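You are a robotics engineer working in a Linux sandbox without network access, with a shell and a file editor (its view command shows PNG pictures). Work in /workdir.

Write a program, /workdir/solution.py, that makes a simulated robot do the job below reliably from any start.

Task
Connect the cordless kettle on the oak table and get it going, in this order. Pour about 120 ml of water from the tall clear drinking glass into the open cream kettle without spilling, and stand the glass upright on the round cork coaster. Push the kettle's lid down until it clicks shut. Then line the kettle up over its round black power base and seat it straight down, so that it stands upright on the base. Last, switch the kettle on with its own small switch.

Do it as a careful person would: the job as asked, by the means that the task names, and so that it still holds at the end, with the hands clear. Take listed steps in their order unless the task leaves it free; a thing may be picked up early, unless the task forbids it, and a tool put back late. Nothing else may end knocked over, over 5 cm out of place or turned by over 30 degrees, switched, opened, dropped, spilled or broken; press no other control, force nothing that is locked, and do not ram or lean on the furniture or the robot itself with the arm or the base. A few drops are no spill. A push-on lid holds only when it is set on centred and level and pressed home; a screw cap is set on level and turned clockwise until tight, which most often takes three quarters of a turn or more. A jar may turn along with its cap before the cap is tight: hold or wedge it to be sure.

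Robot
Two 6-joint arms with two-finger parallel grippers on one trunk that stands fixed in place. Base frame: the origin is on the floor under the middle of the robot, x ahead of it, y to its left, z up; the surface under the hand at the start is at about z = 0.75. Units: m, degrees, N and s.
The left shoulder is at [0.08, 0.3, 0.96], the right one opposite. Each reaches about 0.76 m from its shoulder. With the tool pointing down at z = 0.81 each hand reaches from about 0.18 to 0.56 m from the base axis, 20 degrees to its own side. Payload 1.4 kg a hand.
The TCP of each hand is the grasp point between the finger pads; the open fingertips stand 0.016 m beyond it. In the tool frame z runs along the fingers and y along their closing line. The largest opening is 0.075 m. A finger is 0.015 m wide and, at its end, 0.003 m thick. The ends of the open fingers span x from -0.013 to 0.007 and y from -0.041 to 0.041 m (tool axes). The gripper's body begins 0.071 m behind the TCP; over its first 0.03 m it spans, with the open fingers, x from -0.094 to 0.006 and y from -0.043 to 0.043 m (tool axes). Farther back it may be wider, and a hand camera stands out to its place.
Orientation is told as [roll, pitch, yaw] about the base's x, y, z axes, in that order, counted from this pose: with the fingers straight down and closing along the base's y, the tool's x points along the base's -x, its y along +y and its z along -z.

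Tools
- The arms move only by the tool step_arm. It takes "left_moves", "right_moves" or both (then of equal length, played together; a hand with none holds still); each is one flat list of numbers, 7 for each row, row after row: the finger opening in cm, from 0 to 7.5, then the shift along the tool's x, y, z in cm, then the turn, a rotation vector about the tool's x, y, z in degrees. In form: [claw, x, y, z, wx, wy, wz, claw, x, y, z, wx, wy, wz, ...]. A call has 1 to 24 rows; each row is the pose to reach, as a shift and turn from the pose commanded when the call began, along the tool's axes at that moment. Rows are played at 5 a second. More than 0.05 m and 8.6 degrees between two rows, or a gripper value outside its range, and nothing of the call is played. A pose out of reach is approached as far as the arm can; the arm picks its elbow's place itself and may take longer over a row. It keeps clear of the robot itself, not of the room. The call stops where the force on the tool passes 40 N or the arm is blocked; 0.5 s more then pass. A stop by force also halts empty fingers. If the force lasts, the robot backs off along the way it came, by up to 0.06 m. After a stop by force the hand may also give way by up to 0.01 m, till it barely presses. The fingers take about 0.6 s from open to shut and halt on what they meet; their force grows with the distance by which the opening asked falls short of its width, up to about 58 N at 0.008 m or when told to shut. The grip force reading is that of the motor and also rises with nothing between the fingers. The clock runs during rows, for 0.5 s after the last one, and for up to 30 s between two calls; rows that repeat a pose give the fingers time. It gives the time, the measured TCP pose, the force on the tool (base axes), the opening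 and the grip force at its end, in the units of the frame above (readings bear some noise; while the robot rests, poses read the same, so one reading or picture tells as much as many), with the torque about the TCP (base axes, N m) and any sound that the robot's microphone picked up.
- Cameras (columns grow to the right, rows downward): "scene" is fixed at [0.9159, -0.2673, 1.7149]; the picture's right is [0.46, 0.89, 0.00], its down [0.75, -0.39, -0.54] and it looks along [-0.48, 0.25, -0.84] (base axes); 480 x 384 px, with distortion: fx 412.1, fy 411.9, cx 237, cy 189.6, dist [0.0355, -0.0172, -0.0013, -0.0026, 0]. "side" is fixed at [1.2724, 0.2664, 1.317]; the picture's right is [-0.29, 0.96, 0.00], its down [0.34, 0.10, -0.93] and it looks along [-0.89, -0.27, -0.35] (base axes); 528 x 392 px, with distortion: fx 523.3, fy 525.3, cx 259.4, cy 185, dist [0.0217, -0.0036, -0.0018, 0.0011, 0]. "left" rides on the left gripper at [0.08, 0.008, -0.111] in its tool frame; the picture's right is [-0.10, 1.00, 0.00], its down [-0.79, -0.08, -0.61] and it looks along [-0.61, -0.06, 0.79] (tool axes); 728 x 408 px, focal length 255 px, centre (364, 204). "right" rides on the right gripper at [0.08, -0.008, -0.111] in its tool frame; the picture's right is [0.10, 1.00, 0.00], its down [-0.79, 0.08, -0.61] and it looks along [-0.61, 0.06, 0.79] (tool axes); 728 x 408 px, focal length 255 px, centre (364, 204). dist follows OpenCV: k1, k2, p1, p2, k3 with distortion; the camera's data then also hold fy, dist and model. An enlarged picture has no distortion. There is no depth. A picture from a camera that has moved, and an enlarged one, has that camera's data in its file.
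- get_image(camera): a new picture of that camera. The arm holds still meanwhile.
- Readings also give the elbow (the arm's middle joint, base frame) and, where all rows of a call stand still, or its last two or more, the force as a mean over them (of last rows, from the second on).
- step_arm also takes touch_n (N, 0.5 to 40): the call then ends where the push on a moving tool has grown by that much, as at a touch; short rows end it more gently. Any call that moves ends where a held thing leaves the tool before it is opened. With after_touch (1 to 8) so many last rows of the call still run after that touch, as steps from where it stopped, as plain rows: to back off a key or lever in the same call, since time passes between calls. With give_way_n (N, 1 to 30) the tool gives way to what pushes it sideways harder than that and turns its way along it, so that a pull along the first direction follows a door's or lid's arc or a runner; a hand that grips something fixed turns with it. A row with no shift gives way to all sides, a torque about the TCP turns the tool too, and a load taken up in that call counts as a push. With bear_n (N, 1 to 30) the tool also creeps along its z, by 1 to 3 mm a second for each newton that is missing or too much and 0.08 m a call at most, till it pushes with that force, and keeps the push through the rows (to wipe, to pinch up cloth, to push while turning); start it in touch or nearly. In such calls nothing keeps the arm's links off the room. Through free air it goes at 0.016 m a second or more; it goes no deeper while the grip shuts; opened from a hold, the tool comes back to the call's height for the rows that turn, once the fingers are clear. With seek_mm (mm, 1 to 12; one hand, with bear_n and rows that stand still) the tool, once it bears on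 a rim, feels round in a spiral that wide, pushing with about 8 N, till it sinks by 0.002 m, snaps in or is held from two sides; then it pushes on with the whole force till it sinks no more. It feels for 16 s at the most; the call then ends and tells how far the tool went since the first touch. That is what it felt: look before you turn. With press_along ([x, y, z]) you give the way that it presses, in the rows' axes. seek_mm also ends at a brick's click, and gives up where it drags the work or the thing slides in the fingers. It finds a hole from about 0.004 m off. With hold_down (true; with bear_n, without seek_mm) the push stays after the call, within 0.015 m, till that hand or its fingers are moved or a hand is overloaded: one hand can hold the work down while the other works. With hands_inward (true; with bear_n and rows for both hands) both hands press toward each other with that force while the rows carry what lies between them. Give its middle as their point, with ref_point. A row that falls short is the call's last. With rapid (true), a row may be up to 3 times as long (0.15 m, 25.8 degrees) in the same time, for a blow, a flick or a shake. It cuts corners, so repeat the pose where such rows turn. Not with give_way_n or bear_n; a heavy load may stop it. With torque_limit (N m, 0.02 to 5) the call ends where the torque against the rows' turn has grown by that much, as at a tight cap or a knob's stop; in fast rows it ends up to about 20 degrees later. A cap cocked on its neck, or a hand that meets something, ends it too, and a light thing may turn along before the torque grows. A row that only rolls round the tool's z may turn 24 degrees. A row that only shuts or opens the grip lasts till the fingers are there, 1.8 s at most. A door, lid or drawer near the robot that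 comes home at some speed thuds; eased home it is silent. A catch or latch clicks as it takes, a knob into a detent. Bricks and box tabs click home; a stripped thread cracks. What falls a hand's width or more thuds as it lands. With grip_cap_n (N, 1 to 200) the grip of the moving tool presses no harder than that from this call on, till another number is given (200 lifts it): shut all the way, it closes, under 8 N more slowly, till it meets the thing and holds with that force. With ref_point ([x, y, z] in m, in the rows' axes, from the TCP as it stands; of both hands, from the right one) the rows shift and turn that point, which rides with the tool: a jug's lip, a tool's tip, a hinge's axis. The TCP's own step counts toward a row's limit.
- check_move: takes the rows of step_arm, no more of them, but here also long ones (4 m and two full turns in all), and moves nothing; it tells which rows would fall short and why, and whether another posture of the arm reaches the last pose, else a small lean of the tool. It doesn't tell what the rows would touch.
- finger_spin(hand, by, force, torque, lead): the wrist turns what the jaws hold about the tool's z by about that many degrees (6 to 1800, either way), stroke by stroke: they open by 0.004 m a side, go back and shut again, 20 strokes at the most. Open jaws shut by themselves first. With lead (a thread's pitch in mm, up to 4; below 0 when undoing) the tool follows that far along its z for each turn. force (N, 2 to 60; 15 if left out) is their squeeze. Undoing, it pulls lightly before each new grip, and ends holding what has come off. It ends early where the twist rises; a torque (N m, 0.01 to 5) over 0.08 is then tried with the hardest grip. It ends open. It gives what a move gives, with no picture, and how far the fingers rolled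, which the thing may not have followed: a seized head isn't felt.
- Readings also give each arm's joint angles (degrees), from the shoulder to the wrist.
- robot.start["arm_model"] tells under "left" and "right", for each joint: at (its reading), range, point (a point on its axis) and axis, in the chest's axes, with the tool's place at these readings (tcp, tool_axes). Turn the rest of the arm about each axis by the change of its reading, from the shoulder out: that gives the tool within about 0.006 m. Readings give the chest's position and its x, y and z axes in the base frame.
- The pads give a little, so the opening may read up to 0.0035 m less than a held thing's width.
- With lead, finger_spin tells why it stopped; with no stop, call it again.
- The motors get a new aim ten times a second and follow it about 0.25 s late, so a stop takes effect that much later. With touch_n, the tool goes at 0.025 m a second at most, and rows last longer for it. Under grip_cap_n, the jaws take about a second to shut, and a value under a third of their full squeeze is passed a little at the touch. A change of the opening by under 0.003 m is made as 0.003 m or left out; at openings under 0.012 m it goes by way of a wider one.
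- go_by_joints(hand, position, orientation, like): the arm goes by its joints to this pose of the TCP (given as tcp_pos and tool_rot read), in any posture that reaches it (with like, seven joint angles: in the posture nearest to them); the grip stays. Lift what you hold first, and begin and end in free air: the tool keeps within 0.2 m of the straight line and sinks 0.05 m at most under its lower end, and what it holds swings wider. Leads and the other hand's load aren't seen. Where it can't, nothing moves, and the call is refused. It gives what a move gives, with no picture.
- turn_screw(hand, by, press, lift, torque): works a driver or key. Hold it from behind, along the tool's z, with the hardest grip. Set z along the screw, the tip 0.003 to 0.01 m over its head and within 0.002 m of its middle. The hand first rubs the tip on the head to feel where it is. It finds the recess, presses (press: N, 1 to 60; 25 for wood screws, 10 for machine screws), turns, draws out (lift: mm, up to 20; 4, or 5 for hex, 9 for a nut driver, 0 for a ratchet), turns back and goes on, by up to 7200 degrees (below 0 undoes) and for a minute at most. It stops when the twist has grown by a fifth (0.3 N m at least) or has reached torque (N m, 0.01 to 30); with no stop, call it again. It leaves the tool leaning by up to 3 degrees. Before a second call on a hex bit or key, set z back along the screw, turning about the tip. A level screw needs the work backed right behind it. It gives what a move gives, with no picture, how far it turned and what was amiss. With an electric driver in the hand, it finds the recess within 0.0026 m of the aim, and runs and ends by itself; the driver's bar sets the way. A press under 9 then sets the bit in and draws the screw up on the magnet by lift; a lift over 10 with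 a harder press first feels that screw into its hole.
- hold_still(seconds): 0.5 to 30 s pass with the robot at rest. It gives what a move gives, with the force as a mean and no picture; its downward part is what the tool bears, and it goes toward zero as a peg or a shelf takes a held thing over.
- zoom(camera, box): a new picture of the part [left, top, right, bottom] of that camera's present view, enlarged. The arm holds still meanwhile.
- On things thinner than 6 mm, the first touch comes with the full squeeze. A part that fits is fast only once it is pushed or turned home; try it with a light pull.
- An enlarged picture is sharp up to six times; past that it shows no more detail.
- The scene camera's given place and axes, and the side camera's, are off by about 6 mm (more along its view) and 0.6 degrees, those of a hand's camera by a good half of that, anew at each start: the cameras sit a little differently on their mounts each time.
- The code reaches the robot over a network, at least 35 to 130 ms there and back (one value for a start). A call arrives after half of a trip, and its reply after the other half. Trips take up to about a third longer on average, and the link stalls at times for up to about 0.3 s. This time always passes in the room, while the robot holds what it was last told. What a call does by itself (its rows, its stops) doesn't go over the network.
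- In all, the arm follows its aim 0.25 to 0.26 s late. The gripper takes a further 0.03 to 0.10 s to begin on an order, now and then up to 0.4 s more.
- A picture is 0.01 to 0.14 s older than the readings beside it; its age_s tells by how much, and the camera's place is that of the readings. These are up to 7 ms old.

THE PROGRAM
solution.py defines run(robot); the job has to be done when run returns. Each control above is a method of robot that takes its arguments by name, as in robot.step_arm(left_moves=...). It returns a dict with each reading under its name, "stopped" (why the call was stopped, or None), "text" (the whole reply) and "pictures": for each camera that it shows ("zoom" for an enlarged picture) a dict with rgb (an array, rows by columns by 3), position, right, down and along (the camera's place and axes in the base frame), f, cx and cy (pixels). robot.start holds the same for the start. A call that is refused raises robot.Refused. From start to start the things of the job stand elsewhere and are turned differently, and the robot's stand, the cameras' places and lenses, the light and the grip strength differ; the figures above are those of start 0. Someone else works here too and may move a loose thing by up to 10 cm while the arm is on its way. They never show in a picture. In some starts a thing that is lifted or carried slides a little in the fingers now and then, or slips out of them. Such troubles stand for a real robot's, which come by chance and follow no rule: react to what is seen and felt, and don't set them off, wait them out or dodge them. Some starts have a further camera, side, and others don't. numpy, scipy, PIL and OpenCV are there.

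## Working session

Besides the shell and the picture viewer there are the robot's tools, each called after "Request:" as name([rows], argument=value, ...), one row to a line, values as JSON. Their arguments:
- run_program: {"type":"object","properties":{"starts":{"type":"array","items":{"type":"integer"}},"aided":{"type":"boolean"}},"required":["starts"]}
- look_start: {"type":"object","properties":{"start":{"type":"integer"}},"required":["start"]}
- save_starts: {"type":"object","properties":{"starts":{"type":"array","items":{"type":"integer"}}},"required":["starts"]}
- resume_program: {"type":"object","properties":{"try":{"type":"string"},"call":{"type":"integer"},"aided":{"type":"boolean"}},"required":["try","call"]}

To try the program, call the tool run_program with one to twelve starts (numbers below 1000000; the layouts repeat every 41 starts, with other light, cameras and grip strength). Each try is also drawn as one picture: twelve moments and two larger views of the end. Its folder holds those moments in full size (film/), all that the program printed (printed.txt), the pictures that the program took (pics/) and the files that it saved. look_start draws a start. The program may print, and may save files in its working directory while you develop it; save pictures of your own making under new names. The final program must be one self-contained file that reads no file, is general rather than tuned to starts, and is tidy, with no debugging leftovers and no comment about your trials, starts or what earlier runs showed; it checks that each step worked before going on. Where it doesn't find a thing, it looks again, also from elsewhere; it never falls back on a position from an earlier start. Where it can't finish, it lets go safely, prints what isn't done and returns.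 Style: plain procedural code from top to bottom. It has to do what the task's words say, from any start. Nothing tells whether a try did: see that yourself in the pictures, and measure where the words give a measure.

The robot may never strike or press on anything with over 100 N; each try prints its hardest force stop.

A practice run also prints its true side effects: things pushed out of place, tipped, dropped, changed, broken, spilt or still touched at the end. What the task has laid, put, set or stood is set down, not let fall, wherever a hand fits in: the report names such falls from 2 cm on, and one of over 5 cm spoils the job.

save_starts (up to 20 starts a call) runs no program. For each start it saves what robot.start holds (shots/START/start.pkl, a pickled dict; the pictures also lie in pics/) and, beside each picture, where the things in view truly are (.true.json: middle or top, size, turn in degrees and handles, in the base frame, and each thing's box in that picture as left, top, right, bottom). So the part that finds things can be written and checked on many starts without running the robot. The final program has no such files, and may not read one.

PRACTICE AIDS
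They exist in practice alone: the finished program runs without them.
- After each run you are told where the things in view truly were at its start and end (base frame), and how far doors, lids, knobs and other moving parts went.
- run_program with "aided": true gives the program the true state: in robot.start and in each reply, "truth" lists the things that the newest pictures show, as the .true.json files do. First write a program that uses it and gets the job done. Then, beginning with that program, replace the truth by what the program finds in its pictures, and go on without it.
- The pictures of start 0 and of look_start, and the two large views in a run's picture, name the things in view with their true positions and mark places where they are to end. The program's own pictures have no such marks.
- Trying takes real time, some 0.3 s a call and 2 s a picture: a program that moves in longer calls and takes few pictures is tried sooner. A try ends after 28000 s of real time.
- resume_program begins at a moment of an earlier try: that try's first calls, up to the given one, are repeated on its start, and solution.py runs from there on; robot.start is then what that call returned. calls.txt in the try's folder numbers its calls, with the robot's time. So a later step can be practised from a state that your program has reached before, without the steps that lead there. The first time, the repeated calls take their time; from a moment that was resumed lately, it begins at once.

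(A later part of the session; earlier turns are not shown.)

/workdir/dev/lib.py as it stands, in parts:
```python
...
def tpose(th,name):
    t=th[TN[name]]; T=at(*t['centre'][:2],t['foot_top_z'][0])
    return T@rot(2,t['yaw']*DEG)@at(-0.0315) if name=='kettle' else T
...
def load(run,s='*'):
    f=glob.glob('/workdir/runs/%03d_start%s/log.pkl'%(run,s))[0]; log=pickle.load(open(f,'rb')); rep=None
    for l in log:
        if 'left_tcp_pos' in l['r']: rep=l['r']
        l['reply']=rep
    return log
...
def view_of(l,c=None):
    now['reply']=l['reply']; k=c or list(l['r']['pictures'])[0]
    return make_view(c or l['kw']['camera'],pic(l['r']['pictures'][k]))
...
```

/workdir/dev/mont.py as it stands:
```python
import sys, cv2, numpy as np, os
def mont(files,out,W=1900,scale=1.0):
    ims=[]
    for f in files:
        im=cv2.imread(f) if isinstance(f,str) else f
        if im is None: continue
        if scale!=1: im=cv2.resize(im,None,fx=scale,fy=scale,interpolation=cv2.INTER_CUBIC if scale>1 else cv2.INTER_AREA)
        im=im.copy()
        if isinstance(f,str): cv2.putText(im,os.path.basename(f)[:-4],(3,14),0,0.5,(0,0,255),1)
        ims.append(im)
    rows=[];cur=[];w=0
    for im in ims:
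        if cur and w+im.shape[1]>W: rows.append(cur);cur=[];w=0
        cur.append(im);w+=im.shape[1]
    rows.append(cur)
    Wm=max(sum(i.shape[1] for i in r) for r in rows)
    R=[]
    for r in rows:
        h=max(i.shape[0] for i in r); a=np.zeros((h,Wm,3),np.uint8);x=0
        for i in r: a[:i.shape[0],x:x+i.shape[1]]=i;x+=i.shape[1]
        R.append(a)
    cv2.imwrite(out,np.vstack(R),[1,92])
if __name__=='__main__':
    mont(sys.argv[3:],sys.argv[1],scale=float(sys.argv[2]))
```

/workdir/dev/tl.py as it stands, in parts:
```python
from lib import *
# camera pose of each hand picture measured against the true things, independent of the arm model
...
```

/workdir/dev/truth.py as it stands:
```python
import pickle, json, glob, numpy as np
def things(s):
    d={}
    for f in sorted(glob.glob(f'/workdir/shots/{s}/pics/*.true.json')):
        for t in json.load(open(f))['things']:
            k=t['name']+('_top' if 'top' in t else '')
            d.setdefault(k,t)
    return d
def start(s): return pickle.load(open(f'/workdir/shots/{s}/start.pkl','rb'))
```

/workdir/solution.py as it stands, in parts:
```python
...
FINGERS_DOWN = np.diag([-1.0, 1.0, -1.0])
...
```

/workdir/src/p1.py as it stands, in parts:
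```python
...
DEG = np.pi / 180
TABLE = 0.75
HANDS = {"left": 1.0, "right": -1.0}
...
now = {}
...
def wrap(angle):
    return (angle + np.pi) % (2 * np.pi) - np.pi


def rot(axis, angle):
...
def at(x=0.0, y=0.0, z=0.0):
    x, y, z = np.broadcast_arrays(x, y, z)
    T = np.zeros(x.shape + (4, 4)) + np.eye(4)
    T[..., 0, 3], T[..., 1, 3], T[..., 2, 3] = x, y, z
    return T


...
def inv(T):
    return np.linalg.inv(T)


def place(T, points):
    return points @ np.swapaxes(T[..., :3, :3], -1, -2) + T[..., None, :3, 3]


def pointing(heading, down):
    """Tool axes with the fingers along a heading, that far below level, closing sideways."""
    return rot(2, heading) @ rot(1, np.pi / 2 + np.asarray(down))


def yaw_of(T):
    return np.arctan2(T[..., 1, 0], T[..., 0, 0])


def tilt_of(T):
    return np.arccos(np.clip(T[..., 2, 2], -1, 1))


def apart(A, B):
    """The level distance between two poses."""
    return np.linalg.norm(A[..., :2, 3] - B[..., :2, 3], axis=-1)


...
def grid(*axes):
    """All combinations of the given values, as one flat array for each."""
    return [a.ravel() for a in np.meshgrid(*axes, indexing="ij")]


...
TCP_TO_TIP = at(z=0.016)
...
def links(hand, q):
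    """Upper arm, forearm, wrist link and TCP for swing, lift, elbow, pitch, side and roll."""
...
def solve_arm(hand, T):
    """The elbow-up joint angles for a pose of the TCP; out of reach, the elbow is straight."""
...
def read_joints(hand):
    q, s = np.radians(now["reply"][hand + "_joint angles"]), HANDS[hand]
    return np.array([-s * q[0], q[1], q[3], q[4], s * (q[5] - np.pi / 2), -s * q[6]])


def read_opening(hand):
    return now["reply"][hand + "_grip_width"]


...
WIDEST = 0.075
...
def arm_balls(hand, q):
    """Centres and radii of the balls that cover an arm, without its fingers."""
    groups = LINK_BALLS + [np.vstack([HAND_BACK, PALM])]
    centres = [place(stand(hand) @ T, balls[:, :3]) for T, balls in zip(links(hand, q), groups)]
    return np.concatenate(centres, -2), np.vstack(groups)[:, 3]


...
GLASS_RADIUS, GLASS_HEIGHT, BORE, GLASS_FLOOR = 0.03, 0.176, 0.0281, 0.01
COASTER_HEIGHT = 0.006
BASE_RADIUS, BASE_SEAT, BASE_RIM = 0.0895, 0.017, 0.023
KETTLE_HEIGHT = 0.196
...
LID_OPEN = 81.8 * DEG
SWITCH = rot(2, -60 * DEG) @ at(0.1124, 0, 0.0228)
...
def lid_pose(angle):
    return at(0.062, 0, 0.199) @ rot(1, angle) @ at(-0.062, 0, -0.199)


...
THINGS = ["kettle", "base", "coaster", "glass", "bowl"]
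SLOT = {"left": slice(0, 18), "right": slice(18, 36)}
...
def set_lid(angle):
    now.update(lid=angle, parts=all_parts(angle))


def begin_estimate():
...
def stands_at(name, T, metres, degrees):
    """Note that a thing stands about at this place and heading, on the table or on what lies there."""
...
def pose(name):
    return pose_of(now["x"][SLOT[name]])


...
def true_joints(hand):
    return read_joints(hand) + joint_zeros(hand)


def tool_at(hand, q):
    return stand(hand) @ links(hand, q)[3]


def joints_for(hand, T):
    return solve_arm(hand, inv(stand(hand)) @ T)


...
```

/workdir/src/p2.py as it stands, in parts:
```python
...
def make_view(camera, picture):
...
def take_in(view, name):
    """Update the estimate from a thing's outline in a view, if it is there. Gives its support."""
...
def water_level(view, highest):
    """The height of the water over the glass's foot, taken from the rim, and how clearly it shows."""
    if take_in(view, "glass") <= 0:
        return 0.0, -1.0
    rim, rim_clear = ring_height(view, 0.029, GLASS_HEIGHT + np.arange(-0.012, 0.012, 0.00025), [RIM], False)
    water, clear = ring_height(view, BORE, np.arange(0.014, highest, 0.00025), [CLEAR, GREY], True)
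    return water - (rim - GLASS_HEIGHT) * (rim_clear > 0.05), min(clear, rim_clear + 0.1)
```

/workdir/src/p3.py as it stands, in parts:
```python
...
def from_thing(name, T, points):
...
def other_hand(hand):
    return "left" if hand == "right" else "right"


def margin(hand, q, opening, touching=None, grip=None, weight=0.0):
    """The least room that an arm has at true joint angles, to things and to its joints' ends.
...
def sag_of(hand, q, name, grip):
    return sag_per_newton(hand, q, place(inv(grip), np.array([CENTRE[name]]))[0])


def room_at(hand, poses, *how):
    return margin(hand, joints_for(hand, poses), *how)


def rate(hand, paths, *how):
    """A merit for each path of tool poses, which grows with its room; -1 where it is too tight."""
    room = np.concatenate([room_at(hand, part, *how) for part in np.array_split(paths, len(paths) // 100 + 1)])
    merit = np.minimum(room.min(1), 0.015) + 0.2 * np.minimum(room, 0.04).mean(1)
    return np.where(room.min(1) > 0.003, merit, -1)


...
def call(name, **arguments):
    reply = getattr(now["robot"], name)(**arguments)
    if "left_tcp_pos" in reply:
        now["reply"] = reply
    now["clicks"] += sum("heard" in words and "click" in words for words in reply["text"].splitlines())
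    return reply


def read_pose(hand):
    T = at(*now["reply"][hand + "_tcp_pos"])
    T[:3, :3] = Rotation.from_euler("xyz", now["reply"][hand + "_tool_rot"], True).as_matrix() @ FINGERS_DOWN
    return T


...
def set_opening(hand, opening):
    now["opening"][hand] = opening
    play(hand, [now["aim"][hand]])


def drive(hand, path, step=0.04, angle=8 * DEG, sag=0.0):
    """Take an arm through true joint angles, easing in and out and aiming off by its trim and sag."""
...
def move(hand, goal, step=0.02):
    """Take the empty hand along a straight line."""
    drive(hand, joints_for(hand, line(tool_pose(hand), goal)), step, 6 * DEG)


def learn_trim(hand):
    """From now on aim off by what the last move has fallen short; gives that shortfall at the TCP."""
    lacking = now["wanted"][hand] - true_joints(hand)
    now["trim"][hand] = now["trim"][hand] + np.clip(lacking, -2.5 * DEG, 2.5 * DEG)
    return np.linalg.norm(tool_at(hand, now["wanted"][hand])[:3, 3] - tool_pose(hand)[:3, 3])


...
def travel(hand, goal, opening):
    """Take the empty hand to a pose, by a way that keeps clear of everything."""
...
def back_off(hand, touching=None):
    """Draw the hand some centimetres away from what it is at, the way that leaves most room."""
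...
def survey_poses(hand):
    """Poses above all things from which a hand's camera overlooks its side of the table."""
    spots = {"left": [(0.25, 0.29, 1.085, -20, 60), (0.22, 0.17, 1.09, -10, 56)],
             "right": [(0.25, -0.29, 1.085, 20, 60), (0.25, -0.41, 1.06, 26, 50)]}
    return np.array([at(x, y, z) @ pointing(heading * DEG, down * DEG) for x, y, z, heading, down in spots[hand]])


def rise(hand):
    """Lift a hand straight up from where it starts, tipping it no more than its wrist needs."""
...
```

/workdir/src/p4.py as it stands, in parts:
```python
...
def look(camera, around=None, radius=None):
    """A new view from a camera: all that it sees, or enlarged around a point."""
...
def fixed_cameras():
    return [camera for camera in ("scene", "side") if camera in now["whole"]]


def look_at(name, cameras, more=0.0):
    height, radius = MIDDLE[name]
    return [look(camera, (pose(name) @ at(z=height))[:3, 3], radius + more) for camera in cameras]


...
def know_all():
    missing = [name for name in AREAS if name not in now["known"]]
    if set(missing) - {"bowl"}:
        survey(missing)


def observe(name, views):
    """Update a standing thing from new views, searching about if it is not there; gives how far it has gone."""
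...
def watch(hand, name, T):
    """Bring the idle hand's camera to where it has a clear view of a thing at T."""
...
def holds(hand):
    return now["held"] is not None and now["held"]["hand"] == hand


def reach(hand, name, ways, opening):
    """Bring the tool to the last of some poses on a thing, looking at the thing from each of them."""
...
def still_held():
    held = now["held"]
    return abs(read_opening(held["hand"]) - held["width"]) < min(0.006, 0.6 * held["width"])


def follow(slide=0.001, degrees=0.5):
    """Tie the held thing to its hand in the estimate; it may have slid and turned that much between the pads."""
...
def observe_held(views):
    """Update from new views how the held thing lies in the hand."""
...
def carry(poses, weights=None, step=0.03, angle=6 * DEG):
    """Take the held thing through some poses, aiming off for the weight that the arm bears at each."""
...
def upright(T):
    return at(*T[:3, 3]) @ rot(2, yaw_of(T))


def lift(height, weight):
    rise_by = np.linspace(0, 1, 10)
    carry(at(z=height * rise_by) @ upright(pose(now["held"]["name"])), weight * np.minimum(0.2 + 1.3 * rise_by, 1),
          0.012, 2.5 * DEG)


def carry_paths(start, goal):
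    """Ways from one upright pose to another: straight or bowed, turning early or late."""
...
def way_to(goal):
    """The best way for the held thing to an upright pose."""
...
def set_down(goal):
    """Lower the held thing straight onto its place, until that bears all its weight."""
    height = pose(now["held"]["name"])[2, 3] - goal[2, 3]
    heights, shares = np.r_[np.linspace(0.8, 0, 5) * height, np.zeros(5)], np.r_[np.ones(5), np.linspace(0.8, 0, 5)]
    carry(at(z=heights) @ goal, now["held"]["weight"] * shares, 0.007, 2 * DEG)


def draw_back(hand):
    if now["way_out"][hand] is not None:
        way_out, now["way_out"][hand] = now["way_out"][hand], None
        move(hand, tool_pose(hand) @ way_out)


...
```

```bash
cd /workdir; cat > src/p5.py <<'E'


# ---------------------------------------------------------------- the kettle's place

# With its handle to the left, the kettle is open to the right hand and handy for the left one.
HANDY = at(0.48, 0.02, TABLE) @ rot(2, 95 * DEG)
BACK_ALONG_FINGERS = at(z=-np.array([0.075, 0.035, 0]))


def sliding_grips():
    """Ways onto the handle and the rim for sliding the kettle round, with opening, width and a cost."""
    aside, down = grid(np.arange(-60, 61, 15) * DEG, np.array([30, 45]) * DEG)
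    handle = at(0.123, 0, 0.11) @ pointing(np.pi + aside, down) @ at(z=0.002)
    grips = [(grip @ BACK_ALONG_FINGERS, 0.05, 0.023, 0.001 * abs(turn)) for grip, turn in zip(handle, aside)]
    for side in (-1, 1) * (now["lid"] > 0):
        rim = rot(2, side * 142 * DEG) @ at(0.058, 0, 0.184) @ rot(1, -6 * DEG) @ pointing(-side * np.pi / 2, 40 * DEG)
        grips.append((at(z=np.array([0.07, 0.04, 0])) @ rim, 0.04, 0.006, 0.005))
    return grips


def awkwardness(T):
    near_glass = np.maximum(0.19 - apart(T, pose("glass")), 0)
    return 0.03 * np.abs(wrap(yaw_of(T) - yaw_of(HANDY))) + 0.15 * apart(T, HANDY) + 0.25 * near_glass


def best_stroke():
    """The hand, grip and path that bring the kettle nearest to its handy place in one go."""
    K = pose("kettle")
    spots = np.vstack([HANDY[:2, 3] + [(0, 0), (0.04, 0), (-0.04, 0), (0, 0.04), (0.04, 0.04), (-0.04, 0.04)], K[:2, 3]])
    spot, share = grid(np.arange(len(spots)), [1, 0.8, 0.55, 0.3])
    t = np.linspace(0, 1, 9)[1:]
    x, y = K[:2, 3, None, None] + (spots[spot] - K[:2, 3]).T[..., None] * t
    paths = at(x, y, TABLE) @ rot(2, yaw_of(K) + wrap(yaw_of(HANDY) - yaw_of(K)) * share[:, None] * t)
    gains = awkwardness(K) - awkwardness(paths[:, -1])
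    paths, gains = paths[gains > 0.002], gains[gains > 0.002]
    best = (0.0, None)
    for hand in HANDS:
        for ways, opening, width, cost in sliding_grips() * (len(paths) > 0):
            merits = rate(hand, (K @ ways)[None], opening, "kettle")
            if merits[0] > 0:
                merits = np.minimum(merits, rate(hand, paths @ ways[-1], width, "kettle", ways[-1]))
                merits = np.minimum(merits, rate(hand, paths[:, -1:] @ ways[0], opening, "kettle", ways[0]))
                merits = np.where(merits > 0, merits + gains - cost - 0.004 * (hand == "right"), -1)
                if merits.max() > best[0]:
                    best = merits.max(), (hand, ways, opening, width, paths[merits.argmax()])
    return best[1]


def make_handy(needs):
    """Slide the kettle round on the table until the arms have room for all that is still to come."""
    for strokes_left in range(4, -1, -1):
        least = min(plan()[0] for plan in needs)
        stroke = best_stroke() if least < 0.011 and strokes_left else None
        if stroke is None:
            break
        hand, ways, opening, width, path = stroke
        reach(hand, "kettle", ways, opening)
        grasp(hand, "kettle", opening, width)
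        carry(path, 0.0, 0.012, 4 * DEG)
        let_go()
        observe("kettle", [look(hand)] + look_at("kettle", [other_hand(hand)]))
        travel(hand, survey_poses(hand)[0], WIDEST)
    if least < 0:
        raise RuntimeError("the kettle cannot be brought to a handy place")


# ---------------------------------------------------------------- pouring

WANTED_DROP = 120e-6 / (np.pi * BORE ** 2)
FULL_GLASS, WATER_PER_METRE = 4.7, 9810 * np.pi * BORE ** 2  # newtons
GLASS_GRIPS = at(z=np.array([0.1, 0.105, 0.115, 0.125, 0.095])) @ pointing(0, np.array([24, 28, 32, 36, 20]) * DEG)
GLASS_WAYS = at(-np.array([0.075, 0.04, 0]))
HEADINGS = np.arange(-80, 91, 10) * DEG
# At each tilt of the glass: how far its lip is past the kettle's middle, and how high over the rim.
POUR_TILTS = np.array([0, 30, 50, 62, 75, 91]) * DEG
POUR_LIP = [-0.1, -0.085, -0.055, -0.022, -0.02, -0.02], [0.06, 0.06, 0.06, 0.048, 0.04, 0.04]


def pour_poses(toward, spin, tilt):
    past, over = [np.interp(tilt, POUR_TILTS, values) for values in POUR_LIP]
    lip = at(*pose("kettle")[:3, 3]) @ rot(2, toward) @ at(past, 0, KETTLE_HEIGHT + over)
    return lip @ rot(1, tilt) @ at(-GLASS_RADIUS, 0, -GLASS_HEIGHT) @ rot(2, spin)


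def plan_pour(grip=GLASS_GRIPS[0]):
    """The merit of the best way to pour, its direction, and how the hand is turned against that."""
    toward, spin = grid(np.arange(60, 131, 7) * DEG, np.arange(-55, -4, 10) * DEG)
    poses = pour_poses(toward[:, None], spin[:, None], POUR_TILTS)
    merits = rate("right", poses @ grip, 2 * GLASS_RADIUS, "glass", grip, FULL_GLASS)
    best = np.argmax(merits - 0.003 * np.abs(spin + 30 * DEG) - 0.001 * np.abs(toward - 100 * DEG))
    return merits[best], toward[best], spin[best]


def glass_merits(T, grip):
    """For each of HEADINGS, how well the hand can take the glass at T, or leave it there."""
    spots = at(*T[:3, 3]) @ rot(2, HEADINGS)[:, None]
    empty = rate("right", spots @ GLASS_WAYS @ grip, WIDEST, "glass")
    laden = rate("right", at(z=np.array([0.025, 0.04])) @ spots @ grip, 2 * GLASS_RADIUS, "glass", grip, FULL_GLASS)
    return np.minimum(empty, laden)


def over_coaster(grip):
    """Poses of the glass just over the coaster, the best first, with their merits."""
    top = pose("coaster") @ at(z=COASTER_HEIGHT)
    merits = glass_merits(top, grip)
    merits = np.where(merits > 0, merits - 0.001 * np.abs(HEADINGS - 40 * DEG), -1)
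    order = np.argsort(-merits)
    return at(*top[:2, 3], top[2, 3] + 0.02) @ rot(2, HEADINGS[order]), merits[order]


def take_glass(to_pour):
    """Pick the glass up, by a grip that also suits the coaster and, if need be, the pouring."""
    options = []
    for rank, grip in enumerate(GLASS_GRIPS):
        goals, merits = over_coaster(grip)
        merit, goal = merits[0], goals[0]
        if to_pour:
            pouring, toward, spin = plan_pour(grip)
            merit, goal = min(merit, pouring), pour_poses(toward, spin, 0.0)
        merits = np.minimum(glass_merits(pose("glass"), grip), merit)
        options += [(merit - 0.0007 * rank - 0.001 * abs(heading - yaw_of(goal)), heading, grip, goal)
                    for merit, heading in zip(merits, HEADINGS) if merit > 0]
    for _, heading, grip, goal in sorted(options, key=lambda option: -option[0]):
        paths = carry_paths(at(*pose("glass")[:2, 3], TABLE + 0.03) @ rot(2, heading), goal)[0]
        if rate("right", paths @ grip, 2 * GLASS_RADIUS, "glass", grip, FULL_GLASS).max() > 0:
            break
    else:
        raise RuntimeError("there is no way to take the glass")
    if to_pour:
        watch("left", "glass", goal)
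    now["x"][SLOT["glass"]][5] = heading
    reach("right", "glass", GLASS_WAYS @ grip, WIDEST)
    grasp("right", "glass", WIDEST, 0.059)
    lift(0.03, glass_weight())


def glass_weight():
    return FULL_GLASS - WATER_PER_METRE * (now["levels"][0] - now["levels"][-1] if now["levels"] else 0)


def tilt_that_keeps(level):
    """The tilt at which the water stops running out once it is down to this level."""
    tilts, x = np.linspace(60, 89, 200)[:, None] * DEG, np.linspace(-BORE, BORE, 200)
    depth = GLASS_HEIGHT - GLASS_FLOOR + 0.003 / np.cos(tilts) - (BORE - x) * np.tan(tilts)
    levels = GLASS_FLOOR + np.average(np.maximum(depth, 0), 1, np.sqrt(np.maximum(BORE ** 2 - x ** 2, 0)))
    return np.interp(-level, -np.minimum.accumulate(levels), tilts[:, 0])


def measure_level():
    """Let the water in the held glass come to rest and read its level, trying one camera after another."""
    call("hold_still", seconds=3.0)
    highest = now["levels"][-1] + 0.012 if now["levels"] else 0.13
    own, views = look("right"), look_at("glass", ["left"])
    observe_held([own] + views)
    readings = [water_level(views[0], highest)]
    for camera in fixed_cameras() + ["right"]:
        if max(clear for _, clear in readings) < 0.15:
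            readings.append(water_level(look_at("glass", [camera])[0], highest))
    level, clear = max(readings, key=lambda reading: reading[1])
    if clear < 0.05:
        raise RuntimeError("the water's level is not to be seen")
    now["levels"].append(level)
    return level


def tip_glass(toward, spin, tilt):
    """Tip the glass over the kettle, wait while the water runs, and right it again."""
    held = now["held"]
    before, slow = held["weight"], tilt_that_keeps(now["levels"][-1]) - 4 * DEG
    after = before - WATER_PER_METRE * (now["levels"][-1] - now["levels"][0] + WANTED_DROP)
    try:
        carry(pour_poses(toward, spin, np.linspace(0, slow, 16)))
        carry(pour_poses(toward, spin, np.linspace(slow, tilt, 8)), np.linspace(before, after, 8), 0.004, 1 * DEG)
        call("hold_still", seconds=3.0)
    finally:
        if still_held():
            follow()
            carry(pour_poses(toward, spin, np.linspace(tilt_of(pose("glass")), 0, 16)))


def pour():
    """Pour in a few goes, reading the level after each and learning from it how far to tip."""
    if not now["levels"]:
        make_handy([plan_pour, plan_lid, plan_carry])
    else:
        make_handy([plan_pour])
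    take_glass(True)
    lag, tilt = 1.5 * DEG, None
    for _ in range(8):
        merit, toward, spin = plan_pour(now["held"]["grip"])
        if merit < 0:
            raise RuntimeError("there is no room to pour")
        if tilt is None or apart(pose("glass"), pour_poses(toward, spin, 0.0)) > 0.02:
            carry(way_to(pour_poses(toward, spin, 0.0)))
        level = measure_level()
        goal = now["levels"][0] - WANTED_DROP
        if level < goal + 0.0025:
            print(f"Poured about {(now['levels'][0] - level) / WANTED_DROP * 120:.0f} ml.")
            return
        if tilt is not None:
            lag = np.clip(tilt - tilt_that_keeps(level), -2 * DEG, 8 * DEG)
        if observe("kettle", look_at("kettle", ["left"])) > 0.015:
            tilt = None
            continue
        learn_trim("right")
        tilt = tilt_that_keeps(goal + 0.012 * (level > goal + 0.035)) + lag
        tip_glass(toward, spin, tilt)
    raise RuntimeError("the water is not down to its mark")


def stand_glass():
    """Stand the glass in the middle of the coaster, and see that it is there."""
    if now["held"] is None:
        if apart(pose("glass"), pose("coaster")) < 0.014:
            return
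        take_glass(False)
    for _ in range(4):
        goals, merits = over_coaster(now["held"]["grip"])
        if merits[0] < 0:
            raise RuntimeError("the coaster is out of reach")
        carry(way_to(goals[0]))
        views = [look("right")] + look_at("glass", ["left"], 0.03)
        observe_held(views)
        moved = observe("coaster", views)
        learn_trim("right")
        if moved < 0.015:
            break
    set_down(at(*pose("coaster")[:2, 3], TABLE + COASTER_HEIGHT - 0.001) @ rot(2, yaw_of(goals[0])))
    let_go()
    views = [look("right")] + look_at("glass", ["left"], 0.03)
    observe("coaster", views)
    observe("glass", views)
    if apart(pose("glass"), pose("coaster")) > 0.014:
        raise RuntimeError("the glass is not in the middle of the coaster")
    travel("right", survey_poses("right")[0], WIDEST)


# ---------------------------------------------------------------- the lid

def best_of(paths, opening, cost):
    """The merit of the best of some paths on the kettle for the left hand, and that path."""
    merits = rate("left", pose("kettle") @ paths, opening, "kettle")
    best = np.argmax(merits - cost)
    return merits[best], paths[best]


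def plan_lid():
    """Both fingertips come up behind the open lid and push it along its arc."""
    aside, down = grid(np.arange(-40, 41, 10) * DEG, np.array([30, 40, 50]) * DEG)
    spots = lid_pose(LID_OPEN - np.array([0, 0, 8, 16, 24]) * DEG) @ at(-0.02, 0, 0.204 + np.array([0.07, 0.025, 0, 0, 0]))
    paths = at(*spots[:, :3, 3].T) @ pointing(np.pi + aside, down)[:, None] @ at(z=-0.014)
    return best_of(paths, 0.06, 0.004 * np.abs(aside) + 0.004 * np.abs(down - 40 * DEG))


def plan_press():
    heading, down = grid(np.arange(0, 360, 15) * DEG, np.array([45, 55, 65, 75]) * DEG)
    paths = at(-0.008, 0, 0.203 + np.array([0.06, 0.015, 0])) @ pointing(heading, down)[:, None] @ inv(TCP_TO_TIP)
    return best_of(paths, 0.05, -0.005 * down)


def press_until_click(hand, T, depths):
    """Press straight down from a pose, a little deeper each time; tells whether something clicked."""
    clicks = now["clicks"]
    for depth in depths:
        move(hand, at(z=-depth) @ T, 0.005)
        if now["clicks"] > clicks:
            break
    return now["clicks"] > clicks


def see_lid():
    """Settle from the pictures whether the lid is open or down."""
    views = look_at("kettle", list(HANDS) + fixed_cameras())
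    before, results = (now["x"], now["P"]), []
    for angle in (0.0, LID_OPEN):
        now.update(x=before[0].copy(), P=before[1].copy(), shaken=None)
        set_lid(angle)
        results.append((sum(take_in(view, "kettle") for view in views), angle))
    now.update(x=before[0], P=before[1], shaken=None)
    set_lid(max(results)[1])
    observe("kettle", views)


def shut_lid():
    """Push the lid over; unless it has clicked by then, press it home."""
    clicks = now["clicks"]
    see_lid()
    if now["lid"] > 0:
        make_handy([plan_lid])
        path = plan_lid()[1]
        reach("left", "kettle", path[:2], 0.06)
        drive("left", joints_for("left", pose("kettle") @ path[2:]), 0.008, 3 * DEG)
        call("hold_still", seconds=1.0)
        move("left", pose("kettle") @ path[0])
        now["way_out"]["left"] = None
        see_lid()
    if now["lid"] > 0:
        raise RuntimeError("the lid is still open")
    if now["clicks"] == clicks:
        make_handy([plan_press])
        path = plan_press()[1]
        reach("left", "kettle", path[:2], 0.05)
        press_until_click("left", pose("kettle") @ path[2], np.arange(0.005, 0.031, 0.005))
        move("left", pose("kettle") @ path[0])
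        now["way_out"]["left"] = None


# ---------------------------------------------------------------- the base

FULL_KETTLE = 11.3  # newtons
# The fingers pinch the handle and stand against the wall with their tips, which bears the kettle's leverage.
CARRY_WAYS = at(0.068, 0, 0.125) @ pointing(np.pi, 50 * DEG) @ inv(TCP_TO_TIP) @ BACK_ALONG_FINGERS
SEAT_YAWS = np.arange(170, 256, 5) * DEG


def plan_seat(grip):
    """The merit of the best way to turn the kettle on its base, and that pose."""
    seats = at(*pose("base")[:2, 3], TABLE + BASE_SEAT) @ rot(2, SEAT_YAWS)[:, None]
    laden = rate("left", at(z=np.array([0.024, 0.036])) @ seats @ grip, 0.02, "kettle", grip, FULL_KETTLE)
    way_out = at(z=-0.024) @ CARRY_WAYS[0]
    merits = np.minimum(laden, rate("left", seats @ CARRY_WAYS[0], 0.045, "kettle", way_out))
    q = joints_for("left", seats[:, 0] @ grip)
    sunk = tool_at("left", q - FULL_KETTLE * sag_of("left", q, "kettle", grip)) - seats[:, 0] @ grip
    best = np.argmax(merits - 0.15 * np.linalg.norm(sunk[:, :3, 3], axis=1) - 0.005 * np.abs(SEAT_YAWS - 220 * DEG))
    return merits[best], seats[best, 0]


def plan_carry():
    """The merit of taking the kettle where it stands and carrying it to its base."""
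    K, grip = pose("kettle"), CARRY_WAYS[-1]
    merit, seat = plan_seat(grip)
    paths = carry_paths(at(z=0.045) @ upright(K), at(z=0.024) @ seat)[0]
    carrying = rate("left", paths @ grip, 0.02, "kettle", grip, FULL_KETTLE).max()
    taking = rate("left", (K @ CARRY_WAYS)[None], 0.045, "kettle")[0]
    return (-1 if min(merit, carrying, taking) < 0 else min(carrying, taking + 0.005)), seat


def off_centre():
    return (pose("kettle") - pose("base"))[:2, 3]


def is_seated():
    return np.linalg.norm(off_centre()) < 0.006 and tilt_of(pose("kettle")) < 5.5 * DEG


def look_at_seat():
    """Update the held kettle and its base from all sides; gives how far the base has gone."""
    views = [look(camera, (pose("base") @ at(z=0.07))[:3, 3], 0.19) for camera in ["right"] + fixed_cameras()]
    views.insert(0, look("left"))
    observe_held(views)
    return observe("base", views)


def seat_kettle():
    """Carry the kettle over its base, line it up and lower it; if it lands off centre, lift it and aim off."""
    if is_seated():
        return
    watch("right", "base", pose("base"))
    observe("base", look_at("base", ["right"]))
    make_handy([plan_carry])
    reach("left", "kettle", CARRY_WAYS, 0.045)
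    set_opening("left", 0.028)
    move("left", pose("kettle") @ at(-0.015) @ CARRY_WAYS[-1], 0.005)
    grasp("left", "kettle", 0.045, 0.021)
    lift(0.045, FULL_KETTLE)
    observe_held([look("left")] + look_at("kettle", ["right"]))
    learn_trim("left")
    drift = np.zeros(2)
    for _ in range(4):
        for _ in range(4):
            merit, seat = plan_seat(now["held"]["grip"])
            if merit < 0:
                raise RuntimeError("the base is out of reach")
            seat = at(*-drift) @ seat
            carry(np.concatenate([way_to(at(z=0.024) @ seat), [at(z=0.036) @ seat]]), None, 0.045, 8 * DEG)
            look_at_seat()
            learn_trim("left")
            if np.linalg.norm(off_centre() + drift) < 0.006:
                break
        set_down(at(*pose("base")[:2, 3] - drift, seat[2, 3]) @ rot(2, yaw_of(seat)))
        look_at_seat()
        if is_seated():
            break
        drift = np.clip(drift + off_centre(), -0.015, 0.015)
        lift(0.036, FULL_KETTLE)
    else:
        raise RuntimeError("the kettle does not land in the middle of its base")
    let_go()
    views = [look("left")] + look_at("base", ["right"] + fixed_cameras(), 0.05)
    observe("base", views)
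    observe("kettle", views)
    if not is_seated():
        raise RuntimeError("the kettle is not seated on its base")


# ---------------------------------------------------------------- the switch

def switch_on():
    """Press the paddle down with the shut fingers until it clicks, and see that it stays on."""
    aside, down = grid(np.arange(-60, 61, 15) * DEG, np.array([35, 45, 55]) * DEG)
    tips = SWITCH @ at(0.004, 0, 0.003 + np.array([0.05, 0.02, 0])) @ pointing(np.pi + aside, down)[:, None]
    merit, path = best_of(tips @ inv(TCP_TO_TIP), 0.0, 0.003 * np.abs(aside) + 0.005 * np.abs(down - 45 * DEG))
    if merit < 0:
        raise RuntimeError("the switch is out of reach")
    reach("left", "kettle", path[:2], 0.0)
    clicked = press_until_click("left", pose("kettle") @ path[2], np.arange(0.002, 0.017, 0.002))
    move("left", pose("kettle") @ path[0])
    now["way_out"]["left"] = None
    look("left", (pose("kettle") @ SWITCH)[:3, 3], 0.04)
    if not clicked:
        raise RuntimeError("the switch has not clicked")


# ---------------------------------------------------------------- the job

STEPS = [("pouring the water into the kettle", pour), ("standing the glass on the coaster", stand_glass),
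         ("shutting the lid", shut_lid), ("seating the kettle on its base", seat_kettle),
         ("switching the kettle on", switch_on)]


def begin(robot):
    now.update(robot=robot, reply=robot.start, clicks=0, wall=0.475, wanted={}, held=None, levels=[])
    now.update(aim={hand: read_pose(hand) for hand in HANDS}, trim={hand: np.zeros(6) for hand in HANDS},
               opening=dict.fromkeys(HANDS, WIDEST), way_out=dict.fromkeys(HANDS))
    begin_estimate()
    now["whole"] = {camera: make_view(camera, picture) for camera, picture in robot.start["pictures"].items()}
    for hand in HANDS:
        rise(hand)
        take_in(dict(now["whole"][hand], free=np.ones_like(now["whole"][hand]["free"])), "fingers")


def put_back():
    """Stand what is held where it was taken, or else right where it is."""
    held = now["held"]
    if held["weight"] > 0 and still_held():
        follow()
        goal = held["home"]
        try:
            carry(np.concatenate([way_to(at(z=0.025) @ goal), [at(z=0.037) @ goal]]), None, 0.04, 8 * DEG)
        except RuntimeError:
            goal = at(*pose(held["name"])[:2, 3], TABLE) @ rot(2, yaw_of(pose(held["name"])))
        if still_held():
            set_down(goal)


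def clear_hands():
    """Put down and let go of what is held, and take both hands up and away."""
    moves = [put_back, let_go] * (now["held"] is not None)
    moves += [lambda hand=hand: withdraw(hand) for hand in HANDS]
    for action in moves:
        try:
            action()
        except (RuntimeError, now["robot"].Refused) as trouble:
            print(f"While clearing the hands: {trouble}.")


def withdraw(hand):
    draw_back(hand)
    if margin(hand, true_joints(hand), read_opening(hand)) < 0.005:
        back_off(hand)
    travel(hand, survey_poses(hand)[0], WIDEST)


def run(robot):
    begin(robot)
    for number, (words, step) in enumerate(STEPS):
        for attempt in range(5):
            try:
                if attempt:
                    survey(["kettle", "base", "coaster", "glass"])
                know_all()
                now["wall"] = max(now["wall"], pose("base")[1, 3] + 0.165) if number + attempt == 0 else now["wall"]
                step()
                break
            except (RuntimeError, robot.Refused) as trouble:
                print(f"Trouble with {words}: {trouble}.")
                clear_hands()
        else:
            print("Not done: " + "; ".join(words for words, _ in STEPS[number:]) + ".")
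            return
    clear_hands()
    print("All steps are done.")
E
cat > dev/fake.py <<'E'
"""Planner dry run with ideal kinematics and true places."""
from lib import *
import traceback
class Fake:
    class Refused(Exception): pass
    def __init__(s, n):
        s.start=start(n); s.r={k:v for k,v in s.start.items() if k!='pictures'}; s.t=0; s.calls=0; s.th=things(n); s.level=0.08; s.worst=1
    def put(s,h,T):
        q=solve_arm(h,T); g=HANDS[h]; s.r[h+'_joint angles']=list(np.degrees([-g*q[0],q[1],0,q[2],q[3],g*q[4]+np.pi/2,-g*q[5]]))
        s.r[h+'_tcp_pos']=T[:3,3]; s.r[h+'_tool_rot']=Rotation.from_matrix(T[:3,:3]@FINGERS_DOWN).as_euler('xyz',True)
    def reply(s): s.calls+=1; return dict(s.r,stopped=None,text='')
    def step_arm(s,**kw):
        (k,v),=kw.items(); h=k.split('_')[0]; rows=np.reshape(v,(-1,7)); s.t+=len(rows)*0.2+0.6
        P=at(*(rows[:,1:4]/100).T); P[:,:3,:3]=Rotation.from_rotvec(rows[:,4:]*DEG).as_matrix(); Q=np.concatenate([[np.eye(4)],P]); D=inv(Q[:-1])@Q[1:]
        if len(rows)>24 or np.linalg.norm(D[:,:3,3],axis=1).max()>0.05 or Rotation.from_matrix(D[:,:3,:3]).magnitude().max()>8.6*DEG: raise s.Refused('rows %d %.3f %.1f'%(len(rows),np.linalg.norm(D[:,:3,3],axis=1).max(),Rotation.from_matrix(D[:,:3,:3]).magnitude().max()/DEG))
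        T=now['aim'][h]@P[-1]
        if holds(h) and now['held']['weight']>0: T=links(h,now['wanted'][h])[3]
        s.put(h,T); s.r[h+'_grip_width']=rows[-1,0]/100
        if rows[-1,0]==0: s.r[h+'_grip_width']=s.width
        return s.reply()
    def go_by_joints(s,**kw): return s.reply()
    def hold_still(s,seconds): s.t+=seconds; return s.reply()
def dry(n,change=None,verbose=False):
    R=Fake(n); R.width=0; notes=[]; G=globals(); keep=dict(G)
    def survey(names):
        for k in names:
            if k not in now['known']: stands_at(k,tpose(R.th,k)@(np.eye(4) if k=='kettle' else np.eye(4)),0.002,1)
        if change and not notes: change(); notes.append('')
    def grasp(h,name,o,w): R.width=w; keep['grasp'](h,name,o,w); notes.append('%s:%s%.0f'%(h[0],name[0] if w>0.01 else 'rim',yaw_of(pose(name))/DEG%360))
    def let_go(): nm=now['held']['name']; R.width=0; keep['let_go'](); notes.append('>%.0f'%(yaw_of(pose(nm))/DEG%360))
    def measure_level(): now['levels'].append(R.level); return R.level
    def tip_glass(a,b,t): keep['tip_glass'](a,b,t); R.level=0.031; notes.append('pour %.0f %.0f m%.0f'%(a/DEG,b/DEG,1000*plan_pour(now['held']['grip'])[0]))
    def see_lid():
        if R.__dict__.get('seen'): set_lid(0.0); now['clicks']+=1
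        R.seen=True
    def press(h,T,d): move(h,T); return True
    G.update(survey=survey,grasp=grasp,let_go=let_go,measure_level=measure_level,tip_glass=tip_glass,see_lid=see_lid,press_until_click=press,look=lambda *a:None,observe=lambda *a:0,observe_held=lambda *a:None,take_in=lambda *a:0,print=lambda *a:notes.append('['+str(a[0]).replace('Trouble with ','').replace('All steps are done.','OK').replace('Poured about ','')+']'))
    t0=time.time()
    try: run(R)
    except Exception: traceback.print_exc()
    G.pop('print'); G.update({k:v for k,v in keep.items() if callable(v)})
    out=[]; [out.append(a) for a in notes if not (a.startswith('[') and a in out)]
    print('%2d'%n,' '.join(out),'| %d calls %.0fs cpu %.0f'%(R.calls,R.t,time.time()-t0),flush=True)
E
cat > dev/fk.py <<'E'
import lib
exec(open('fake.py').read().replace('from lib import *',''),lib.__dict__)
import sys
for n in map(int,sys.argv[1:]): lib.dry(n)
E
cd dev; export OMP_NUM_THREADS=1 OPENBLAS_NUM_THREADS=1; python fk.py 0 1 2 2>&1 | tail -30
```

```text
 0 l:k136 >95 [pouring the water into the kettle: the kettle cannot be brought to a handy place.] [Not done: pouring the water into the kettle; standing the glass on the coaster; shutting the lid; seating the kettle on its base; switching the kettle on.] | 28 calls 40s cpu 3
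 1 l:rim0 >76 l:k76 >95 [pouring the water into the kettle: the kettle cannot be brought to a handy place.] [Not done: pouring the water into the kettle; standing the glass on the coaster; shutting the lid; seating the kettle on its base; switching the kettle on.] | 41 calls 63s cpu 3
 2 l:k174 >95 [pouring the water into the kettle: the kettle cannot be brought to a handy place.] [Not done: pouring the water into the kettle; standing the glass on the coaster; shutting the lid; seating the kettle on its base; switching the kettle on.] | 29 calls 43s cpu 3
```

```bash
cd /workdir/dev; cat > tm.py <<'E'
from lib import *
now['reply']=dict(start(0)); begin_estimate(); th=things(0); now.update(wall=0.53,held=None,levels=[])
for k in THINGS: stands_at(k,tpose(th,k),0,0)
stands_at('kettle',HANDY,0,0)
for h in HANDS:
    q=solve_arm(h,survey_poses(h)[0]); g=HANDS[h]; now['reply'][h+'_joint angles']=list(np.degrees([-g*q[0],q[1],0,q[2],q[3],g*q[4]+np.pi/2,-g*q[5]]))
print(plan_pour(),plan_lid()[0],plan_carry()[0],plan_seat(CARRY_WAYS[-1])[0])
K=pose('kettle'); g=CARRY_WAYS[-1]
print(room_at('left',K@CARRY_WAYS,0.045,'kettle'),np.degrees(joints_for('left',K@CARRY_WAYS)))
seats = at(*pose("base")[:2, 3], TABLE + BASE_SEAT+0.024) @ rot(2, SEAT_YAWS[::3])
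q=joints_for('left',seats@g); print(np.c_[np.degrees(q),np.degrees(q-11.3*sag_of('left',q,'kettle',g))].round(),room_at('left',seats@g,0.02,'kettle',g,11.3),room_at('left',seats@g,0.02,'kettle',g))
P=carry_paths(at(z=0.045)@K,seats[3])[0][0]
q=joints_for('left',P@g); print(np.c_[np.degrees(q),np.degrees(q-11.3*sag_of('left',q,'kettle',g))].round(),room_at('left',P@g,0.02,'kettle',g,11.3),room_at('left',P@g,0.02,'kettle',g))
P=pour_poses(100*DEG,-30*DEG,POUR_TILTS); g=GLASS_GRIPS[0]; q=joints_for('right',P@g);print(np.c_[np.degrees(q),np.degrees(q-4.7*sag_of('right',q,'glass',g))].round(),room_at('right',P@g,0.06,'glass',g,4.7))
E
python tm.py
```

```text
(np.float64(0.020946052920854573), np.float64(2.2689280275926285), np.float64(-0.7853981633974483)) 0.022354112466755005 -1 0.018599999999999964
[ 0.033 -0.001 -0.007] [[-11.398  27.601  81.017  58.056 -38.071  68.985]
 [-14.775  29.719  85.043  49.389 -37.22   64.857]
 [-17.618  32.426  87.275  42.414 -36.395  61.459]]
[[ 21. -15. 135.  24. -20.  25.  21. -17. 131.  14. -23.  25.]
 [ 12. -19. 138.  21.  -5.   6.  12. -21. 135.   8.  -6.   6.]
 [  2. -18. 137.  22.  11. -14.   2. -20. 134.  10.  13. -14.]
 [ -6. -12. 132.  27.  25. -34.  -6. -14. 129.  18.  30. -34.]
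 [-11.  -2. 122.  38.  34. -55. -11.  -5. 120.  32.  42. -55.]
 [-14.   9. 110.  52.  39. -76. -14.   6. 107.  50.  48. -76.]] [0.018 0.018 0.018 0.018 0.018 0.018] [0.018 0.018 0.018 0.018 0.018 0.018]
[[-16.  22.  92.  43. -34.  54. -16.  19.  90.  37. -41.  54.]
 [-14.  15. 102.  36. -31.  46. -14.  12. 100.  28. -38.  46.]
 [-13.   9. 111.  30. -28.  39. -13.   6. 108.  21. -33.  39.]
 [-12.   3. 118.  26. -24.  32. -12.   0. 114.  16. -29.  32.]
 [-11.  -2. 123.  23. -19.  25. -11.  -5. 120.  12. -23.  25.]
 [-10.  -6. 128.  21. -15.  18. -10.  -9. 124.   9. -17.  18.]
 [-10. -10. 131.  20. -10.  12. -10. -13. 128.   8. -11.  12.]
 [-10. -13. 134.  19.  -4.   5. -10. -16. 130.   7.  -5.   5.]
 [-10. -15. 135.  19.   1.  -1. -10. -18. 132.   7.   1.  -1.]
 [ -9. -16. 136.  20.   6.  -8.  -9. -19. 133.   8.   8.  -8.]
 [ -9. -16. 136.  21.  12. -14.  -9. -19. 133.  10.  14. -14.]
 [ -8. -15. 135.  23.  16. -21.  -8. -18. 132.  12.  20. -21.]
 [ -7. -14. 134.  25.  21. -27.  -7. -17. 131.  15.  25. -27.]
 [ -6. -12. 132.  27.  25. -34.  -6. -14. 129.  18.  30. -34.]] [0.072 0.075 0.078 0.065 0.045 0.034 0.02  0.02  0.019 0.019 0.019 0.019 0.018 0.018] [0.072 0.075 0.078 0.065 0.045 0.034 0.02  0.02  0.019 0.019 0.019 0.019 0.018 0.018]
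[[  9.  23. 108.   1.  53. -36.   9.  21. 107.  -2.  55. -36.]
 [ 17.  21.  92.  33.  25. -54.  17.  19.  91.  30.  26. -55.]
 [ 26.  25.  78.  47.   3. -56.  26.  23.  77.  45.   2. -57.]
 [ 34.  31.  68.  55. -10. -55.  34.  30.  67.  54. -12. -56.]
 [ 38.  38.  58.  65. -22. -56.  38.  36.  57.  64. -26. -57.]
 [ 43.  50.  37.  82. -37. -55.  43.  48.  37.  82. -41. -56.]] [0.026 0.042 0.036 0.019 0.024 0.013]
```

```bash
cd /workdir/dev; cat >> tm.py <<'E'
set_lid(0.0); print(room_at('left',K@CARRY_WAYS,0.045,'kettle'))
q=joints_for('left',K@CARRY_WAYS[-1]); c,r=arm_balls('left',q); d=from_thing('kettle',K,c)-r; i=np.argsort(d)[:4]; print(d[i],place(inv(K@CARRY_WAYS[-1]),c[i]))
E
python tm.py | tail -6
```

```text
 [ 43.  50.  37.  82. -37. -55.  43.  48.  37.  82. -41. -56.]] [0.026 0.042 0.036 0.019 0.024 0.013]
[0.07  0.048 0.016]
[0.016 0.016 0.018 0.018] [[ 0.003  0.015 -0.074]
 [ 0.003 -0.015 -0.074]
 [-0.02   0.015 -0.074]
 [-0.02  -0.015 -0.074]]
```

```bash
cd /workdir; python - <<'E'
s=open('src/p5.py').read()
s=s.replace('''    """The merit of taking the kettle where it stands and carrying it to its base."""
    K, grip = pose("kettle"), CARRY_WAYS[-1]
''','''    """The merit of taking the kettle, with its lid down, where it stands and carrying it to its base."""
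    K, grip, lid = pose("kettle"), CARRY_WAYS[-1], now["lid"]
    now["lid"] = 0.0
''')
s=s.replace('''    return (-1 if min(merit, carrying, taking) < 0 else min(carrying, taking + 0.005)), seat
''','''    now["lid"] = lid
    return min(merit, carrying, taking), seat
''')
open('src/p5.py','w').write(s)
E
cd dev; export OMP_NUM_THREADS=1 OPENBLAS_NUM_THREADS=1; (python fk.py $(seq 0 19) > o1.txt 2>&1 & python fk.py $(seq 20 39) > o2.txt 2>&1; wait); cat o1.txt o2.txt | cut -c1-260
```

```text
 0 l:k136 >95 r:g0 pour 130 -45 m21 [122 ml.] >70 l:k95 >245 [OK] | 69 calls 132s cpu 4
 1 l:rim0 >76 r:g40 pour 130 -55 m11 [122 ml.] >360 l:k76 >230 [OK] | 72 calls 137s cpu 3
 2 l:k174 >95 r:g310 pour 130 -45 m21 [122 ml.] >20 l:k95 >220 [OK] | 68 calls 136s cpu 4
 3 l:rim3 >77 l:k77 >95 r:g50 pour 130 -45 m21 [122 ml.] >80 l:k95 >250 [OK] | 79 calls 148s cpu 5
 4 l:rim10 >78 r:g40 pour 109 -45 m21 [122 ml.] >350 l:k78 >245 [OK] | 68 calls 135s cpu 4
 5 l:rim7 >77 r:g60 pour 109 -45 m21 [122 ml.] >30 l:k77 >235 [OK] | 67 calls 134s cpu 4
 6 l:k174 >95 r:g50 pour 130 -45 m21 [122 ml.] >340 l:k95 >230 [OK] | 68 calls 133s cpu 4
 7 l:rim355 >75 l:k75 >95 r:g320 pour 130 -45 m21 [122 ml.] >30 l:k95 >235 [OK] | 80 calls 155s cpu 4
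 8 l:k172 >95 r:g40 pour 130 -55 m18 [122 ml.] >310 l:k95 >240 [OK] | 67 calls 133s cpu 5
 9 l:rim357 >75 l:k75 >95 r:g60 pour 130 -45 m21 [122 ml.] >360 l:k95 >230 [OK] | 80 calls 152s cpu 4
10 l:k175 >95 r:g60 pour 130 -55 m10 [122 ml.] >0 l:k95 >230 [OK] | 69 calls 134s cpu 4
11 l:k169 >95 r:g30 pour 130 -45 m21 [122 ml.] >360 l:k95 >230 [OK] | 69 calls 133s cpu 4
12 l:k60 >95 r:g320 pour 130 -45 m21 [122 ml.] >330 l:k95 >235 [OK] | 69 calls 136s cpu 3
13 l:k186 >95 r:g50 pour 130 -45 m21 [122 ml.] >360 l:k95 >230 [OK] | 67 calls 133s cpu 4
14 l:rim351 >74 l:k74 >95 r:g50 pour 130 -55 m18 [122 ml.] >330 l:k95 >250 [OK] | 80 calls 152s cpu 4
15 l:k201 >95 r:g30 pour 130 -45 m21 [122 ml.] >350 l:k95 >240 [OK] | 70 calls 137s cpu 4
16 l:rim356 >75 l:k75 >95 r:g60 pour 130 -55 m18 [122 ml.] >20 l:k95 >240 [OK] | 79 calls 149s cpu 4
17 l:k200 >95 r:g330 pour 130 -45 m21 [122 ml.] >0 l:k95 >225 [OK] | 71 calls 140s cpu 4
18 l:k235 >123 r:g60 pour 123 -35 m20 [122 ml.] >20 l:k123 >235 [OK] | 68 calls 133s cpu 4
19 l:k35 >95 r:g50 pour 130 -55 m10 [122 ml.] >10 l:k95 >240 [OK] | 68 calls 130s cpu 3
20 l:rim278 >331 l:rim331 >70 l:k70 >95 r:g20 pour 130 -45 m21 [122 ml.] >340 l:k95 >240 [OK] | 88 calls 173s cpu 5
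21 r:g60 pour 123 -45 m21 [122 ml.] >350 l:k90 >230 [OK] | 57 calls 109s cpu 3
22 [pouring the water into the kettle: there is no way to take the glass.] [Not done: pouring the water into the kettle; standing the glass on the coaster; shutting the lid; seating the kettle on its base; switching the kettle on.] | 18 calls 22s cpu 4
23 r:g50 pour 123 -45 m21 [122 ml.] >20 l:k90 >235 [OK] | 58 calls 111s cpu 3
24 r:g70 pour 116 -45 m21 [122 ml.] >70 l:k86 >250 [OK] | 56 calls 109s cpu 3
25 l:rim10 >78 l:k78 >95 r:g70 pour 130 -45 m21 [122 ml.] >20 l:k95 >245 [OK] | 80 calls 151s cpu 4
26 [pouring the water into the kettle: there is no way to take the glass.] [Not done: pouring the water into the kettle; standing the glass on the coaster; shutting the lid; seating the kettle on its base; switching the kettle on.] | 18 calls 22s cpu 4
27 l:k252 >126 r:g60 pour 130 -55 m15 [122 ml.] >340 l:k126 >235 [OK] | 68 calls 135s cpu 4
28 r:g60 pour 130 -55 m11 [122 ml.] >0 l:k84 >240 [OK] | 57 calls 109s cpu 3
29 l:k197 >95 r:g50 pour 130 -55 m18 [122 ml.] >10 l:k95 >240 [OK] | 68 calls 134s cpu 4
30 l:rim358 >76 l:k76 >95 r:g60 pour 130 -55 m18 [122 ml.] >320 l:k95 >255 [OK] | 81 calls 154s cpu 4
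31 r:g10 pour 123 -45 m21 [122 ml.] [standing the glass on the coaster: the coaster is out of reach.] >10 r:g0 >0 r:g0 >0 r:g0 >0 r:g0 >0 [Not done: standing the glass on the coaster; shutting the lid; seating the kettle on its base; switching the kettle on.] 
32 r:rim5 >95 r:g340 pour 130 -45 m21 [122 ml.] >340 l:k95 >230 [OK] | 69 calls 138s cpu 3
33 l:rim356 >75 l:k75 >95 r:g50 pour 130 -45 m21 [122 ml.] >20 l:k95 >245 [OK] | 79 calls 151s cpu 4
34 l:rim15 >79 r:g60 pour 109 -45 m21 [122 ml.] >80 l:k79 >230 [OK] | 70 calls 132s cpu 3
35 l:k189 >95 r:g50 pour 130 -45 m21 [122 ml.] >340 l:k95 >230 [OK] | 71 calls 136s cpu 4
36 l:rim352 >74 l:k74 >95 r:g350 pour 130 -45 m21 [122 ml.] >60 l:k95 >250 [OK] | 77 calls 151s cpu 4
37 l:rim342 >72 l:k72 >95 r:g310 pour 130 -45 m21 [122 ml.] >320 l:k95 >235 [OK] | 79 calls 158s cpu 4
38 l:rim270 >218 l:k218 >95 r:g60 pour 130 -45 m21 [122 ml.] >70 l:k95 >250 [OK] | 81 calls 155s cpu 5
39 r:g70 pour 130 -45 m21 [122 ml.] >10 l:k103 >245 [OK] | 59 calls 114s cpu 3
```

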